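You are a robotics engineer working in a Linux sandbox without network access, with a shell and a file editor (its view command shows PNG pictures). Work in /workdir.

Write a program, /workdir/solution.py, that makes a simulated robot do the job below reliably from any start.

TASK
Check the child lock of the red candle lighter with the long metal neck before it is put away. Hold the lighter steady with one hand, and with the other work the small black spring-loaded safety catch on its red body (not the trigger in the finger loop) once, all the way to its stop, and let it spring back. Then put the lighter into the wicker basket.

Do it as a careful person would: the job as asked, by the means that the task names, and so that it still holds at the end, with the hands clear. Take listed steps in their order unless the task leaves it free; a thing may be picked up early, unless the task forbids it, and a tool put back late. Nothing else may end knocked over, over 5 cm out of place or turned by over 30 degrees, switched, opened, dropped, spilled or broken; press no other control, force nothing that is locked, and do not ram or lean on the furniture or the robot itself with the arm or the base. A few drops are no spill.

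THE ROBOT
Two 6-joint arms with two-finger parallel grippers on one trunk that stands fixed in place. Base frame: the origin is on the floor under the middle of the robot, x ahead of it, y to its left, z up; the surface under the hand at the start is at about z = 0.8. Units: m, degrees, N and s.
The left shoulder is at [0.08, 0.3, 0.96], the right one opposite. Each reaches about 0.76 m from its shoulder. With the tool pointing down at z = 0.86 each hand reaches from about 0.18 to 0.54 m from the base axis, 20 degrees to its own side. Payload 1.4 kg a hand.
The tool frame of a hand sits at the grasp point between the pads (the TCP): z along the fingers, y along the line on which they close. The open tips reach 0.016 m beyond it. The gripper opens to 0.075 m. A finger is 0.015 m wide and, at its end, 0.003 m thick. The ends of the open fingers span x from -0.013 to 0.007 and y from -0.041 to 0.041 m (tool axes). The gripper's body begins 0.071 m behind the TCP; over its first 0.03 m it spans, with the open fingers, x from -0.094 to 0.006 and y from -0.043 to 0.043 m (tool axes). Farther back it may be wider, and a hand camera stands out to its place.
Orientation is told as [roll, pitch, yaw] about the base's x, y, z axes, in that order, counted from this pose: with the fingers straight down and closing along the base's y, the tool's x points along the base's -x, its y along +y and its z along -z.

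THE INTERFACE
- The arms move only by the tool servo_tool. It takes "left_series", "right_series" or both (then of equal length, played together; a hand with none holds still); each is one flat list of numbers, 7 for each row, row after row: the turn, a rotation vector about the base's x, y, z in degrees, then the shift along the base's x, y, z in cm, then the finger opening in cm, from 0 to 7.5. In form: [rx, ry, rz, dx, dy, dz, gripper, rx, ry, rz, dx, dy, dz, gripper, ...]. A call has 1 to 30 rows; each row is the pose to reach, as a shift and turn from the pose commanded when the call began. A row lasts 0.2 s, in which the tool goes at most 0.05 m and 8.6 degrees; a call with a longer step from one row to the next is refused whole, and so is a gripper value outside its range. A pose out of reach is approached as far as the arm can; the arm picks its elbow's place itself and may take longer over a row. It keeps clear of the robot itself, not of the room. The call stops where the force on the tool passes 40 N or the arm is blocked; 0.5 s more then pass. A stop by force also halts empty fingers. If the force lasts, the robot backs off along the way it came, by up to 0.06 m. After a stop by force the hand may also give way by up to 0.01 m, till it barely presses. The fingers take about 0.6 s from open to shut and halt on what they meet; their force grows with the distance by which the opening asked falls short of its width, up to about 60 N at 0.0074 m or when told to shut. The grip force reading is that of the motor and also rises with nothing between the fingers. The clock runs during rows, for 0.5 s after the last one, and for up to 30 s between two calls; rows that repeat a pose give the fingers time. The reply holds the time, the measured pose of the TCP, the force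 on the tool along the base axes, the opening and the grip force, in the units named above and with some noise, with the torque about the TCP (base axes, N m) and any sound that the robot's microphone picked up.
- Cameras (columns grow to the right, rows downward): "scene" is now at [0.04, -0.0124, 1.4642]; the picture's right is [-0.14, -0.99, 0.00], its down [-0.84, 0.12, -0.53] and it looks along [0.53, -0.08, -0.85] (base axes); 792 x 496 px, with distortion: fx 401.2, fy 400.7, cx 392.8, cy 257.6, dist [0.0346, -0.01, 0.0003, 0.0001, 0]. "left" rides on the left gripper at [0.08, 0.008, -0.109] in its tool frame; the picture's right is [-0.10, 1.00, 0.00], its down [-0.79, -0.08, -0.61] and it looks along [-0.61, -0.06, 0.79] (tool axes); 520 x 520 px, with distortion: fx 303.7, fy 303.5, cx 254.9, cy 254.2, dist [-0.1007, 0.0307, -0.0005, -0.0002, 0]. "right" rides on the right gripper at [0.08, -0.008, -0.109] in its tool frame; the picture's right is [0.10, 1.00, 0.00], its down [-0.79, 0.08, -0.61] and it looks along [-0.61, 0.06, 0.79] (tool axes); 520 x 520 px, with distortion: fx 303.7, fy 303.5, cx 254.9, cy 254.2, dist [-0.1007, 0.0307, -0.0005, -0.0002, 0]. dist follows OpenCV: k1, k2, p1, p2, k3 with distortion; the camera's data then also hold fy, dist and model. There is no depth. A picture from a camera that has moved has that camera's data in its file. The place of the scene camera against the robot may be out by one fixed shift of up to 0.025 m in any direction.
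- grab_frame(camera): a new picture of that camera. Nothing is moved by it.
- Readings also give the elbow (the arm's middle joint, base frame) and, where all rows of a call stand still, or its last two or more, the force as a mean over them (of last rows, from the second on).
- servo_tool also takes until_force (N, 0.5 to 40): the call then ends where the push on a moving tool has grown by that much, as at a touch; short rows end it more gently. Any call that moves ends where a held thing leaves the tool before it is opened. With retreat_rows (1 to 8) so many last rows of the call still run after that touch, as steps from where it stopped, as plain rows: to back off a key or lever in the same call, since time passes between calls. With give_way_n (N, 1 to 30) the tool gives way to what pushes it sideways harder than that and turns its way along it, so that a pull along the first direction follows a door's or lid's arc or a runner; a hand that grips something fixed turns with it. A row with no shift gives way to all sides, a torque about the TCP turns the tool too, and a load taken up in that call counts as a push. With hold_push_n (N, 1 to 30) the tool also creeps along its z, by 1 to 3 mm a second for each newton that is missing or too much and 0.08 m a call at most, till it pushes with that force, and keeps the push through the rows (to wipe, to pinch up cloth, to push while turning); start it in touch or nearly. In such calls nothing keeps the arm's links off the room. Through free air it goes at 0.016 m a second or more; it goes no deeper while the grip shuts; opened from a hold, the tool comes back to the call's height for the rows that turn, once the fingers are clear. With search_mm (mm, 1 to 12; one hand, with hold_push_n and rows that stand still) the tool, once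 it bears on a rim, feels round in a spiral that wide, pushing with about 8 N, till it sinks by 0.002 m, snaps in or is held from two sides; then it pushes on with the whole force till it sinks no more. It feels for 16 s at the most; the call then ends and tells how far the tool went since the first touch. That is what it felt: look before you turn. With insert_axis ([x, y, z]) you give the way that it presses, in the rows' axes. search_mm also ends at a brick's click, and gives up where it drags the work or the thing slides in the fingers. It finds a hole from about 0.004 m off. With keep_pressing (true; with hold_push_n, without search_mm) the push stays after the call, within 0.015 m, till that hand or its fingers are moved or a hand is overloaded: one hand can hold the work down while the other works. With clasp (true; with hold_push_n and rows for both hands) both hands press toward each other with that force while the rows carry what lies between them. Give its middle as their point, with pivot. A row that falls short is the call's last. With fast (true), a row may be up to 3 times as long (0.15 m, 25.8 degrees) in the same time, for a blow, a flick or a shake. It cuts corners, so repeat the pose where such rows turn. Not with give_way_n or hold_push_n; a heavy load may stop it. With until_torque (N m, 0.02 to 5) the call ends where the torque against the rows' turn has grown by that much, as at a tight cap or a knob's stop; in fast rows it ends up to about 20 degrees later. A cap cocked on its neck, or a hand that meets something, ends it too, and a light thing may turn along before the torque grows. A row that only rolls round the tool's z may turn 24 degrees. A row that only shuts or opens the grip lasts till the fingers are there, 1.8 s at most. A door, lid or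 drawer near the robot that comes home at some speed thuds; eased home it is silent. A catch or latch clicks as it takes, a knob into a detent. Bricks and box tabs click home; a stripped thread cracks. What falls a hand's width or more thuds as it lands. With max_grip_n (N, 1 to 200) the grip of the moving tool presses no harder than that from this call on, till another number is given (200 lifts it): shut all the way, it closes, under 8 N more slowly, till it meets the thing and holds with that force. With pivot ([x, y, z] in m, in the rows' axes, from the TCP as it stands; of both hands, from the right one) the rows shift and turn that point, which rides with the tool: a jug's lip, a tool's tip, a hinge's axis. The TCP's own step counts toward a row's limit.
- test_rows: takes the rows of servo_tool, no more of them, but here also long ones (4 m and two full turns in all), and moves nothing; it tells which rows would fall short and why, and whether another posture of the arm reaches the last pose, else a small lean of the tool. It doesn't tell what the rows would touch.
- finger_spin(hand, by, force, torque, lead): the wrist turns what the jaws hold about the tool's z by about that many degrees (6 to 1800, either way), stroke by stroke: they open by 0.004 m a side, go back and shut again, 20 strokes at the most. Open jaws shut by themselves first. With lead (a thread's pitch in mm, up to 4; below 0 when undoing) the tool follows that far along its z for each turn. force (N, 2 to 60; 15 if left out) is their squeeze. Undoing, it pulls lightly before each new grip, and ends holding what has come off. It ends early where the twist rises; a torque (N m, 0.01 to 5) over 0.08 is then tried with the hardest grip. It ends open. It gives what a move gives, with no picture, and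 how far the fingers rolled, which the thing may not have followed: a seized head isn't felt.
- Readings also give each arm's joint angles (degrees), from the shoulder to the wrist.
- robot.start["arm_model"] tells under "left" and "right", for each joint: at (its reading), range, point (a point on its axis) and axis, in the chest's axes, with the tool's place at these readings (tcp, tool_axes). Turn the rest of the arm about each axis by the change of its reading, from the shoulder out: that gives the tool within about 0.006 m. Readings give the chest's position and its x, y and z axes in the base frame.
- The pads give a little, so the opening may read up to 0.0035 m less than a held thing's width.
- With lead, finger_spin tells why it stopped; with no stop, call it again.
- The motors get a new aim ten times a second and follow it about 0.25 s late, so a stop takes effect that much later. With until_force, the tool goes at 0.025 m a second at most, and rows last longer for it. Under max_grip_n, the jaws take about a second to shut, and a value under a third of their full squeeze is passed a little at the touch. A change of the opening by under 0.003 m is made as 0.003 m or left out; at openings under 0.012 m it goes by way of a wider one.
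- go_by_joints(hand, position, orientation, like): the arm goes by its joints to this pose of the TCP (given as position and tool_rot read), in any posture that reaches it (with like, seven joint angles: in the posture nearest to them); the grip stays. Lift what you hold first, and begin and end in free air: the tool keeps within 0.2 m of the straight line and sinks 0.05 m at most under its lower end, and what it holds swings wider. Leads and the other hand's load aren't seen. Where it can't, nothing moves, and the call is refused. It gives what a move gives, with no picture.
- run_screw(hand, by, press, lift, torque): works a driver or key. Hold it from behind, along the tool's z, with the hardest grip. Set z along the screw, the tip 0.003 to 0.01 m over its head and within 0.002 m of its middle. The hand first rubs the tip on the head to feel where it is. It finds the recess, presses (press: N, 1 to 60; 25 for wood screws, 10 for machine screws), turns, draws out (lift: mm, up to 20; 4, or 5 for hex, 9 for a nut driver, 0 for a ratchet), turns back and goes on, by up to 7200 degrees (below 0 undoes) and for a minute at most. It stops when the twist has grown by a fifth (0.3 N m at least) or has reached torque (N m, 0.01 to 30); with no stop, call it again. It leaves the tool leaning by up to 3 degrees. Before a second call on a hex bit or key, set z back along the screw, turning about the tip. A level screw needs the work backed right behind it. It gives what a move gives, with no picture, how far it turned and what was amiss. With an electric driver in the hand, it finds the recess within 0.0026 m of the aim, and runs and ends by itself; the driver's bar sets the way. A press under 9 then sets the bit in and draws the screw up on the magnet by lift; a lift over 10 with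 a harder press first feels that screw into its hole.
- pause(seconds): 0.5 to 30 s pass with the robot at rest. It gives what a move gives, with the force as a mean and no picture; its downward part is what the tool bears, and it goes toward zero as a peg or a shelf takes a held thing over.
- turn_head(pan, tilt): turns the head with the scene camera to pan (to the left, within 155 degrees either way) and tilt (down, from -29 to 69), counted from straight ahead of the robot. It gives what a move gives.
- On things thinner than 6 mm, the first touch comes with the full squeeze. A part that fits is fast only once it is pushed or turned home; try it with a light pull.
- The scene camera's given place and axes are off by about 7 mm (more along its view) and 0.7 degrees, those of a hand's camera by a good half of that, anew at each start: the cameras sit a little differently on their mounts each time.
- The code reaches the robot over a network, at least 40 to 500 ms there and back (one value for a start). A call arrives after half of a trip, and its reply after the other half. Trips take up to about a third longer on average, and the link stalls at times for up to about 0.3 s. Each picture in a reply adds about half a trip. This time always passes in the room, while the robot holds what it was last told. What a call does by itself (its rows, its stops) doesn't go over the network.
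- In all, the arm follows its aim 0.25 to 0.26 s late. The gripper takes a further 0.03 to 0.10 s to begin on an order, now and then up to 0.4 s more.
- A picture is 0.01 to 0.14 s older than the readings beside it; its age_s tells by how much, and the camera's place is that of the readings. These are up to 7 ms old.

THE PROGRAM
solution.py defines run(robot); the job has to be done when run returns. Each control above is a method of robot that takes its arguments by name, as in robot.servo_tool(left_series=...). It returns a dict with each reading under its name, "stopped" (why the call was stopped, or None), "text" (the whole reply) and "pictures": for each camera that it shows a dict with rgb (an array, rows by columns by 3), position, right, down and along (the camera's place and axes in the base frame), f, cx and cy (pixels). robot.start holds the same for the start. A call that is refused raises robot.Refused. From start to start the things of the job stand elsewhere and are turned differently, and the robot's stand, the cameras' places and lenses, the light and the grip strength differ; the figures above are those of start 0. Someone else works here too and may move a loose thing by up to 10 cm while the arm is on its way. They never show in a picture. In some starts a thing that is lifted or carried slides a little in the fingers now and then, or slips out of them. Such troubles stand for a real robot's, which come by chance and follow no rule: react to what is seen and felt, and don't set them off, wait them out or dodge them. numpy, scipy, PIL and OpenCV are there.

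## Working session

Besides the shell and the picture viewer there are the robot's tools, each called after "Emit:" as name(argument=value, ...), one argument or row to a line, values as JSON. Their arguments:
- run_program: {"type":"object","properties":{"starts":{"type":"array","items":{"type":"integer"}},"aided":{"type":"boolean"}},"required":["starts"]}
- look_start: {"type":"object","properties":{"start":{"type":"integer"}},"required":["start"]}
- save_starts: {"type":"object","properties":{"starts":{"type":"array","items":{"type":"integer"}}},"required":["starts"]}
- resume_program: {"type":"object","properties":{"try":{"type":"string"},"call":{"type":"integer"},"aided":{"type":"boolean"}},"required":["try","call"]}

Start 0 reads:
time_s: 0.0
left_position: [0.3968, 0.2998, 0.8853]
left_tool_rot: [0.5, 0.0, -0.6]
left_wrist_force: [-0.6, 0.5, 0.7]
left_moment: [0.01, -0.01, -0.01]
left_finger_gap: 0.075
left_finger_force: 0.0
left_joint angles: [0.3, 26.7, 0.0, 93.3, 60.1, 90.5, -0.3]
left_elbow: [0.1978, 0.2989, 1.1958]
right_position: [0.3982, -0.3033, 0.8842]
right_tool_rot: [-0.5, -0.3, -0.1]
right_wrist_force: [-0.7, 0.0, 0.5]
right_moment: [0.0, -0.01, 0.01]
right_finger_gap: 0.075
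right_finger_force: 0.1
right_joint angles: [-0.3, 26.8, 0.0, 93.2, 59.7, 90.5, -0.2]
right_elbow: [0.199, -0.3011, 1.1959]
chest position: [0.0, -0.0, 0.9599]
chest axes: [[1.0, 0.0, 0.0], [0.0, 1.0, 0.0], [0.0, 0.0, 1.0]]
head pan, tilt: [-8.2, 57.8]
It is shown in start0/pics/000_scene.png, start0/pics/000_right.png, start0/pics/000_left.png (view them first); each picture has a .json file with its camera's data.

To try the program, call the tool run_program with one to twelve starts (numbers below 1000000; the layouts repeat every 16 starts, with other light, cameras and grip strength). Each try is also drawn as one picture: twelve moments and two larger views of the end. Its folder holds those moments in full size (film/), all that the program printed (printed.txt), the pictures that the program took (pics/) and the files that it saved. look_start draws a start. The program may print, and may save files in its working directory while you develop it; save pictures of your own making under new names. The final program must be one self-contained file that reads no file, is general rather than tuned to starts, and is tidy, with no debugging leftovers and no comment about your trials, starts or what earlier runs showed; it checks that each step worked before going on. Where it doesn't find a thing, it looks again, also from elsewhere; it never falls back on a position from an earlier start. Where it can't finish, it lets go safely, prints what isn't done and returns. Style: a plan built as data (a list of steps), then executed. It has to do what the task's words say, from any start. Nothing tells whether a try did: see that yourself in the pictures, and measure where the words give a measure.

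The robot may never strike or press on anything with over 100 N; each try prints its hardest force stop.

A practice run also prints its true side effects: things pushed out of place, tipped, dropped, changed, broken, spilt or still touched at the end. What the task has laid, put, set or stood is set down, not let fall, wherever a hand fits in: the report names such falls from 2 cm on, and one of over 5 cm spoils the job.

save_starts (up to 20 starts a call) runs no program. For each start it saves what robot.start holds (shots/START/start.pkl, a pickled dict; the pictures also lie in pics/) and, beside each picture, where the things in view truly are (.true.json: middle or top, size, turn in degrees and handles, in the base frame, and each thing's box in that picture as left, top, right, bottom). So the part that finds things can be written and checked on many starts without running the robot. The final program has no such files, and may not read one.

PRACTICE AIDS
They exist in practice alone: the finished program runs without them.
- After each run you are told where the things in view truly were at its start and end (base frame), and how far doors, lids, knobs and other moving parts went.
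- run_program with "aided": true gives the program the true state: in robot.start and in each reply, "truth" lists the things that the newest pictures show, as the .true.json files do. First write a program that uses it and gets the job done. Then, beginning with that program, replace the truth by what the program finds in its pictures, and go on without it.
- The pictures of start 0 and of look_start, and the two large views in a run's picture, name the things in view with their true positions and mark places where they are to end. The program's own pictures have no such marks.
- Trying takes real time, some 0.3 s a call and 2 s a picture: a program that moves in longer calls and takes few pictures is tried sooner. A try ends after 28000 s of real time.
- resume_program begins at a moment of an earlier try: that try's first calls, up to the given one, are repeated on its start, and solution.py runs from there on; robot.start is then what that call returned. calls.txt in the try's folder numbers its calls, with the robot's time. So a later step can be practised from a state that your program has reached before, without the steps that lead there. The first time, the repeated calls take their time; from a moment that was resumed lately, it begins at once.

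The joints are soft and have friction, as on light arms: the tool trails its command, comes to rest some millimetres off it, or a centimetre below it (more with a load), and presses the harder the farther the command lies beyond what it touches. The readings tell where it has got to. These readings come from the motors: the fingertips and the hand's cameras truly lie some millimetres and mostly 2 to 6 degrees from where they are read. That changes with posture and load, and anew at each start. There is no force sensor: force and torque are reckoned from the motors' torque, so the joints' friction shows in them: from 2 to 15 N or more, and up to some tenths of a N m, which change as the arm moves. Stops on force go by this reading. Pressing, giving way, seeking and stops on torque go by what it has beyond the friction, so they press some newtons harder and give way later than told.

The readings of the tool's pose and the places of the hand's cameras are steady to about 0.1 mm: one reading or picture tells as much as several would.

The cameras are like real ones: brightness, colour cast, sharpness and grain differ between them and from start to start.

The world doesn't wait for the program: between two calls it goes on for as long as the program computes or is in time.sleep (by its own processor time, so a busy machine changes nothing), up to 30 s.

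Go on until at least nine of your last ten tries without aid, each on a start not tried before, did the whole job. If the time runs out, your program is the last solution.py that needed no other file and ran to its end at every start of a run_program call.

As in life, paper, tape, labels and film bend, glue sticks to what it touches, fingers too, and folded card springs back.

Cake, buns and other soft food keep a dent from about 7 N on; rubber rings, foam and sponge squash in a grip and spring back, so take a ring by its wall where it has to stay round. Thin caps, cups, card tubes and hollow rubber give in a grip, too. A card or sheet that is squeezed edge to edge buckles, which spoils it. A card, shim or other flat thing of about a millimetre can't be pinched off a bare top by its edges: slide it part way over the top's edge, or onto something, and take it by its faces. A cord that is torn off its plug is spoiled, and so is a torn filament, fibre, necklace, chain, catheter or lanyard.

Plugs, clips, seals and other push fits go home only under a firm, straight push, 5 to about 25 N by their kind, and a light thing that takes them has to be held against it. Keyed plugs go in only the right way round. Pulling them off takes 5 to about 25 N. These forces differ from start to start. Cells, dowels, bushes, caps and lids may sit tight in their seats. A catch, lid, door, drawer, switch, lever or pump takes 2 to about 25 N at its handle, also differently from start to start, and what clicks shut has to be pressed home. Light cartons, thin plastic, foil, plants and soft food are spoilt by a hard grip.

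```bash
cd /workdir; ls -laR . | head -50; cat start0/pics/*.json; nproc; python3 -c "import cv2, scipy, numpy; print(cv2.__version__, scipy.__version__, numpy.__version__)"
```

```text
.:
total 16
drwxr-xr-x  4 agent agent 4096 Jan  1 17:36 .
drwxr-xr-x 22 root  root  4096 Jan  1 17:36 ..
drwxr-xr-x  2 agent agent 4096 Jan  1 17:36 pics
drwxr-xr-x  3 agent agent 4096 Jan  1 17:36 start0

./pics:
total 8
drwxr-xr-x 2 agent agent 4096 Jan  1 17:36 .
drwxr-xr-x 4 agent agent 4096 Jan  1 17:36 ..

./start0:
total 12
drwxr-xr-x 3 agent agent 4096 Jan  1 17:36 .
drwxr-xr-x 4 agent agent 4096 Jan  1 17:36 ..
drwxr-xr-x 2 agent agent 4096 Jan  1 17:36 pics

./start0/pics:
total 1376
drwxr-xr-x 2 agent agent   4096 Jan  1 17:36 .
drwxr-xr-x 3 agent agent   4096 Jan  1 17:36 ..
-rw-r--r-- 1 agent agent    278 Jan  1  1970 000_left.json
-rw-r--r-- 1 agent agent 410335 Jan  1  1970 000_left.png
-rw-r--r-- 1 agent agent    277 Jan  1  1970 000_right.json
-rw-r--r-- 1 agent agent 352955 Jan  1  1970 000_right.png
-rw-r--r-- 1 agent agent    274 Jan  1  1970 000_scene.json
-rw-r--r-- 1 agent agent 617339 Jan  1  1970 000_scene.png
{"position": [0.3166, 0.3076, 0.9946], "right": [0.1076, 0.9942, 0.0088], "down": [0.7868, -0.0906, 0.6106], "along": [0.6078, -0.0587, -0.792], "f": 303.7, "cx": 254.9, "cy": 254.2, "fy": 303.5, "dist": [-0.1007, 0.0307, -0.0005, -0.0002, 0], "model": "radial", "age_s": 0.037}{"position": [0.317, -0.31, 0.9931], "right": [-0.0958, 0.9954, -0.0078], "down": [0.7849, 0.0804, 0.6143], "along": [0.6121, 0.0527, -0.7889], "f": 303.7, "cx": 254.9, "cy": 254.2, "fy": 303.5, "dist": [-0.1007, 0.0307, -0.0005, -0.0002, 0], "model": "radial", "age_s": 0.019}{"position": [0.04, -0.0124, 1.4642], "right": [-0.1429, -0.9897, 0.0], "down": [-0.8371, 0.1209, -0.5336], "along":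 [0.5281, -0.0763, -0.8457], "f": 401.2, "cx": 392.8, "cy": 257.6, "fy": 400.7, "dist": [0.0346, -0.01, 0.0003, 0.0001, 0], "model": "radial", "age_s": 0.046}2
4.12.0 1.16.1 2.3.5
```

View /workdir/start0/pics/000_scene.png

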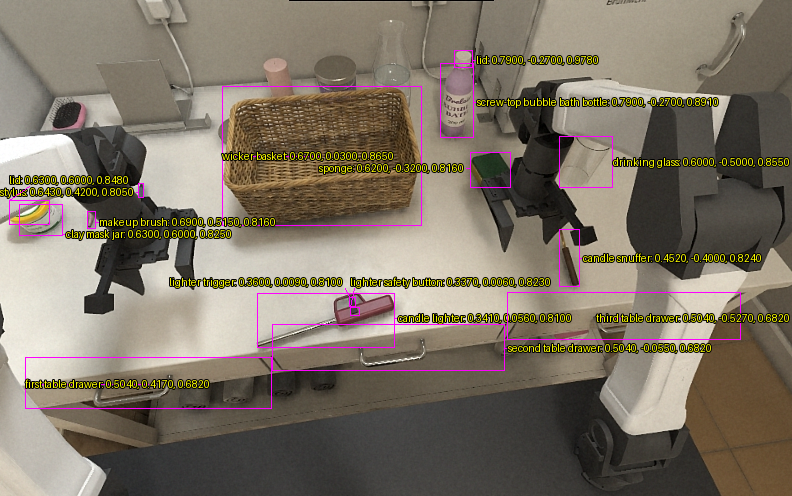

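View /workdir/start0/pics/000_right.png

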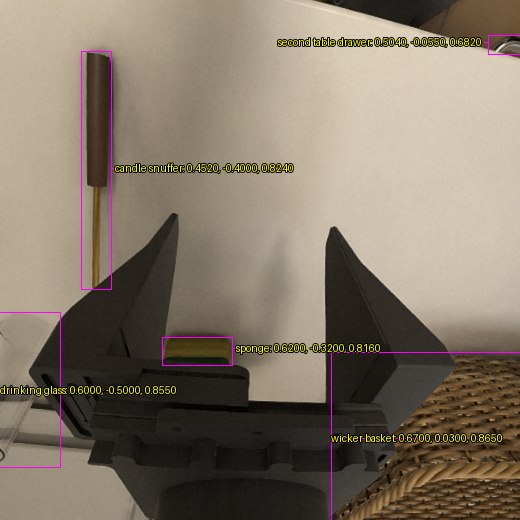

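View /workdir/start0/pics/000_left.png

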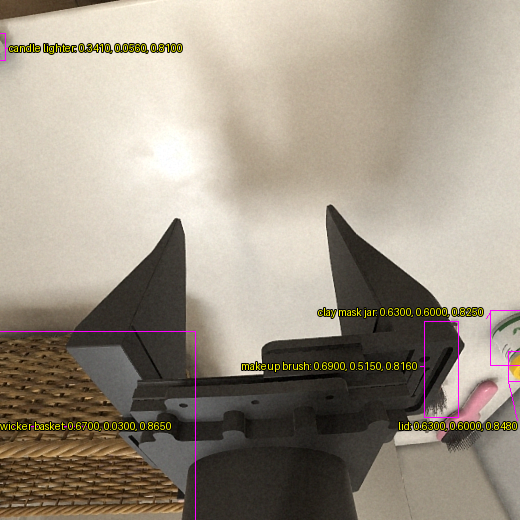

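Emit:
save_starts(
  starts=[0,1,2,3,4,5,6,7,8,9,10,11,12,13,14,15],
)

```text
shots/0: start.pkl, pics/000_scene.true.json, pics/000_right.true.json, pics/000_left.true.json
shots/1: start.pkl, pics/000_scene.true.json, pics/000_right.true.json, pics/000_left.true.json
shots/2: start.pkl, pics/000_scene.true.json, pics/000_right.true.json, pics/000_left.true.json
shots/3: start.pkl, pics/000_scene.true.json, pics/000_right.true.json, pics/000_left.true.json
shots/4: start.pkl, pics/000_scene.true.json, pics/000_right.true.json, pics/000_left.true.json
shots/5: start.pkl, pics/000_scene.true.json, pics/000_right.true.json, pics/000_left.true.json
shots/6: start.pkl, pics/000_scene.true.json, pics/000_right.true.json, pics/000_left.true.json
shots/7: start.pkl, pics/000_scene.true.json, pics/000_right.true.json, pics/000_left.true.json
shots/8: start.pkl, pics/000_scene.true.json, pics/000_right.true.json, pics/000_left.true.json
shots/9: start.pkl, pics/000_scene.true.json, pics/000_right.true.json, pics/000_left.true.json
shots/10: start.pkl, pics/000_scene.true.json, pics/000_right.true.json, pics/000_left.true.json
shots/11: start.pkl, pics/000_scene.true.json, pics/000_right.true.json, pics/000_left.true.json
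shots/12: start.pkl, pics/000_scene.true.json, pics/000_right.true.json, pics/000_left.true.json
shots/13: start.pkl, pics/000_scene.true.json, pics/000_right.true.json, pics/000_left.true.json
shots/14: start.pkl, pics/000_scene.true.json, pics/000_right.true.json, pics/000_left.true.json
shots/15: start.pkl, pics/000_scene.true.json, pics/000_right.true.json, pics/000_left.true.json
```

```bash
cd /workdir; ls shots/0 shots/0/pics; cat shots/0/pics/000_scene.true.json; python3 -c "
import pickle
d=pickle.load(open('shots/0/start.pkl','rb'))
for k,v in d.items():
    if k=='pictures':
        for c,p in v.items(): print(c,{a:(b if a!='rgb' else b.shape) for a,b in p.items()})
    else: print(k,repr(v))
"
```

```text
shots/0:
pics
start.pkl

shots/0/pics:
000_left.json
000_left.png
000_left.true.json
000_right.json
000_right.png
000_right.true.json
000_scene.json
000_scene.png
000_scene.true.json
{"time_s": 0.0, "things": [{"name": "candle lighter", "centre": [0.341, 0.056, 0.81], "size": [0.24, 0.055, 0.021], "yaw": 101.0, "tilt": 0, "foot_top_z": [0.8, 0.821], "box": [257, 293, 394, 347]}, {"name": "lighter safety button", "centre": [0.337, 0.006, 0.823], "moves": "slides", "axis": [-0.19, 0.98, 0.0], "now": -0.0, "shut_open": [0.0, 0.012], "box": [350, 307, 359, 315]}, {"name": "wicker basket", "centre": [0.67, 0.03, 0.865], "size": [0.36, 0.25, 0.13], "yaw": 90.0, "tilt": 0, "foot_top_z": [0.8, 0.93], "box": [222, 86, 421, 225]}, {"name": "candle snuffer", "centre": [0.452, -0.4, 0.824], "size": [0.227, 0.032, 0.048], "yaw": 0.0, "tilt": 0, "foot_top_z": [0.8, 0.848], "box": [559, 229, 579, 286]}, {"name": "sponge", "centre": [0.62, -0.32, 0.816], "corners": [[0.659, -0.283, 0.803], [0.571, -0.298, 0.803], [0.581, -0.357, 0.803], [0.669, -0.342, 0.817]], "top_z": 0.832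, "box": [470, 152, 510, 187]}, {"name": "first table drawer", "centre": [0.504, 0.417, 0.682], "handles": [[0.276, 0.417, 0.71]], "moves": "slides", "axis": [-1.0, 0.0, 0.0], "now": 0.0, "shut_open": [0.0, 0.34], "box": [25, 357, 271, 408]}, {"name": "drinking glass", "centre": [0.6, -0.5, 0.855], "size": [0.072, 0.07, 0.11], "yaw": 0.0, "tilt": 0, "foot_top_z": [0.8, 0.91], "box": [559, 136, 612, 187]}, {"name": "stylus", "centre": [0.643, 0.42, 0.805], "size": [0.127, 0.01, 0.01], "yaw": 8.0, "tilt": 0, "foot_top_z": [0.8, 0.81], "box": [138, 183, 143, 197]}, {"name": "lighter trigger", "centre": [0.36, 0.009, 0.81], "moves": "slides", "axis": [0.19, -0.98, 0.0], "now": -0.0, "shut_open": [0.0, 0.008], "box": [349, 297, 355, 306]}, {"name": "third table drawer", "centre": [0.504, -0.527, 0.682], "handles": [[0.276, -0.527, 0.71]], "moves": "slides", "axis": [-1.0, 0.0, 0.0], "now": 0.0, "shut_open": [0.0, 0.34], "box": [507, 292, 740, 339]}, {"name": "second table drawer", "centre": [0.504, -0.055, 0.682], "handles": [[0.276, -0.055, 0.71]], "moves": "slides", "axis": [-1.0, 0.0, 0.0], "now": 0.0, "shut_open": [0.0, 0.34], "box": [272, 324, 504, 370]}, {"name": "lid", "centre": [0.63, 0.6, 0.848], "size": [0.072, 0.072, 0.01], "yaw": -80.0, "tilt": 0, "foot_top_z": [0.843, 0.853], "box": [9, 200, 49, 224]}, {"name": "clay mask jar", "centre": [0.63, 0.6, 0.825], "size": [0.064, 0.064, 0.049], "yaw": -80.0, "tilt": 0, "foot_top_z": [0.8, 0.849], "box": [19, 204, 62, 235]}, {"name": "screw-top bubble bath bottle", "centre": [0.79, -0.27, 0.891], "size": [0.058, 0.058, 0.183], "yaw": -90.0, "tilt": 0, "foot_top_z": [0.8, 0.983], "box": [440, 63, 473, 137]}, {"name": "makeup brush", "centre": [0.69, 0.515, 0.816], "size": [0.173, 0.031, 0.031], "yaw": 4.0, "tilt": 0, "foot_top_z":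 [0.8, 0.831], "box": [87, 211, 95, 228]}, {"name": "lid", "centre": [0.79, -0.27, 0.978], "size": [0.032, 0.032, 0.016], "yaw": -90.0, "tilt": 0, "foot_top_z": [0.97, 0.986], "box": [454, 50, 472, 67]}]}stopped None
text 'time_s: 0.0\nleft_position: [0.3968, 0.2998, 0.8853]\nleft_tool_rot: [0.5, 0.0, -0.6]\nleft_wrist_force: [-0.6, 0.5, 0.7]\nleft_moment: [0.01, -0.01, -0.01]\nleft_finger_gap: 0.075\nleft_finger_force: 0.0\nleft_joint angles: [0.3, 26.7, 0.0, 93.3, 60.1, 90.5, -0.3]\nleft_elbow: [0.1978, 0.2989, 1.1958]\nright_position: [0.3982, -0.3033, 0.8842]\nright_tool_rot: [-0.5, -0.3, -0.1]\nright_wrist_force: [-0.7, 0.0, 0.5]\nright_moment: [0.0, -0.01, 0.01]\nright_finger_gap: 0.075\nright_finger_force: 0.1\nright_joint angles: [-0.3, 26.8, 0.0, 93.2, 59.7, 90.5, -0.2]\nright_elbow: [0.199, -0.3011, 1.1959]\nchest position: [0.0, -0.0, 0.9599]\nchest axes: [[1.0, 0.0, 0.0], [0.0, 1.0, 0.0], [0.0, 0.0, 1.0]]\nhead pan, tilt: [-8.2, 57.8]'
time_s 0.0
left_position [0.3968, 0.2998, 0.8853]
left_tool_rot [0.5, 0.0, -0.6]
left_wrist_force [-0.6, 0.5, 0.7]
left_moment [0.01, -0.01, -0.01]
left_finger_gap 0.075
left_finger_force 0.0
left_joint angles [0.3, 26.7, 0.0, 93.3, 60.1, 90.5, -0.3]
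left_elbow [0.1978, 0.2989, 1.1958]
right_position [0.3982, -0.3033, 0.8842]
right_tool_rot [-0.5, -0.3, -0.1]
right_wrist_force [-0.7, 0.0, 0.5]
right_moment [0.0, -0.01, 0.01]
right_finger_gap 0.075
right_finger_force 0.1
right_joint angles [-0.3, 26.8, 0.0, 93.2, 59.7, 90.5, -0.2]
right_elbow [0.199, -0.3011, 1.1959]
chest position [0.0, -0.0, 0.9599]
chest axes [[1.0, 0.0, 0.0], [0.0, 1.0, 0.0], [0.0, 0.0, 1.0]]
head pan, tilt [-8.2, 57.8]
scene {'position': array([ 0.04  , -0.0124,  1.4642]), 'right': array([-0.1429, -0.9897,  0.    ]), 'down': array([-0.8371,  0.1209, -0.5336]), 'along': array([ 0.5281, -0.0763, -0.8457]), 'f': 401.2, 'cx': 392.8, 'cy': 257.6, 'fy': 400.7, 'dist': array([ 0.0346, -0.01  ,  0.0003,  0.0001,  0.    ]), 'model': 'radial', 'age_s': 0.046, 'rgb': (496, 792, 3)}
right {'position': array([ 0.317 , -0.31  ,  0.9931]), 'right': array([-0.0958,  0.9954, -0.0078]), 'down': array([0.7849, 0.0804, 0.6143]), 'along': array([ 0.6121,  0.0527, -0.7889]), 'f': 303.7, 'cx': 254.9, 'cy': 254.2, 'fy': 303.5, 'dist': array([-0.1007,  0.0307, -0.0005, -0.0002,  0.    ]), 'model': 'radial', 'age_s': 0.019, 'rgb': (520, 520, 3)}
left {'position': array([0.3166, 0.3076, 0.9946]), 'right': array([0.1076, 0.9942, 0.0088]), 'down': array([ 0.7868, -0.0906,  0.6106]), 'along': array([ 0.6078, -0.0587, -0.792 ]), 'f': 303.7, 'cx': 254.9, 'cy': 254.2, 'fy': 303.5, 'dist': array([-0.1007,  0.0307, -0.0005, -0.0002,  0.    ]), 'model': 'radial', 'age_s': 0.037, 'rgb': (520, 520, 3)}
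arm_model {'left': {'at': [0.29, 26.66, 0.0, 93.29, 60.05, 90.48, -0.28], 'range': [[-148.0, 173.0], [-88.0, 118.0], [0.0, 0.0], [2.0, 175.0], [-88.0, 88.0], [2.0, 178.0], [-118.0, 118.0]], 'point': [[0.06, 0.3, -0.0409], [0.08, 0.2999, 0.0], [0.08, 0.2999, 0.0], [0.1985, 0.2993, 0.2359], [0.4407, 0.2981, 0.1656], [0.4802, 0.2979, 0.0916], [0.4407, 0.2984, 0.0563]], 'axis': [[0.0, 0.0, -1.0], [0.005, 1.0, 0.0], [0.0, 0.0, 0.0], [0.005, 1.0, 0.0], [0.005, 1.0, 0.0], [1.0, -0.005, -0.0002], [0.0001, -0.0084, 1.0]], 'slides': [False, False, False, False, False, False, False], 'tcp': [0.3967, 0.2999, -0.0747], 'tool_axes': [[-1.0, 0.0098, 0.0002], [0.0098, 0.9999, 0.0084], [-0.0001, 0.0084, -1.0]]}, 'right': {'at': [-0.3, 26.78, 0.0, 93.24, 59.72, 90.46, -0.24], 'range': [[-148.0, 173.0], [-88.0, 118.0], [0.0, 0.0], [2.0, 175.0], [-88.0, 88.0], [2.0, 178.0], [-118.0, 118.0]], 'point': [[0.06, -0.3, -0.0409], [0.08, -0.3001, 0.0], [0.08, -0.3001, 0.0], [0.199, -0.3007, 0.2357], [0.4411, -0.302, 0.165], [0.4809, -0.3022, 0.0912], [0.4416, -0.3023, 0.0557]], 'axis': [[0.0, 0.0, 1.0], [0.0052, 1.0, 0.0], [0.0, 0.0, 0.0], [0.0052, 1.0, 0.0], [0.0052, 1.0, 0.0], [-1.0, 0.0052, -0.0044], [0.0044, -0.008, -1.0]], 'slides': [False, False, False, False, False, False, False], 'tcp': [0.3982, -0.3033, -0.0755], 'tool_axes': [[-1.0, 0.001, -0.0044], [0.0011, 1.0, -0.008], [0.0044, -0.008, -1.0]]}}
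```

```bash
cd /workdir; mkdir -p dev; python3 -c "
import pickle,cv2,numpy as np
for g in range(4):
    ims=[pickle.load(open(f'shots/{i}/start.pkl','rb'))['pictures']['scene']['rgb'] for i in range(4*g,4*g+4)]
    m=np.vstack([np.hstack(ims[:2]),np.hstack(ims[2:])])
    cv2.imwrite(f'dev/m{g}.png',m[:,:,::-1])
"
```

```text
(no output)
```

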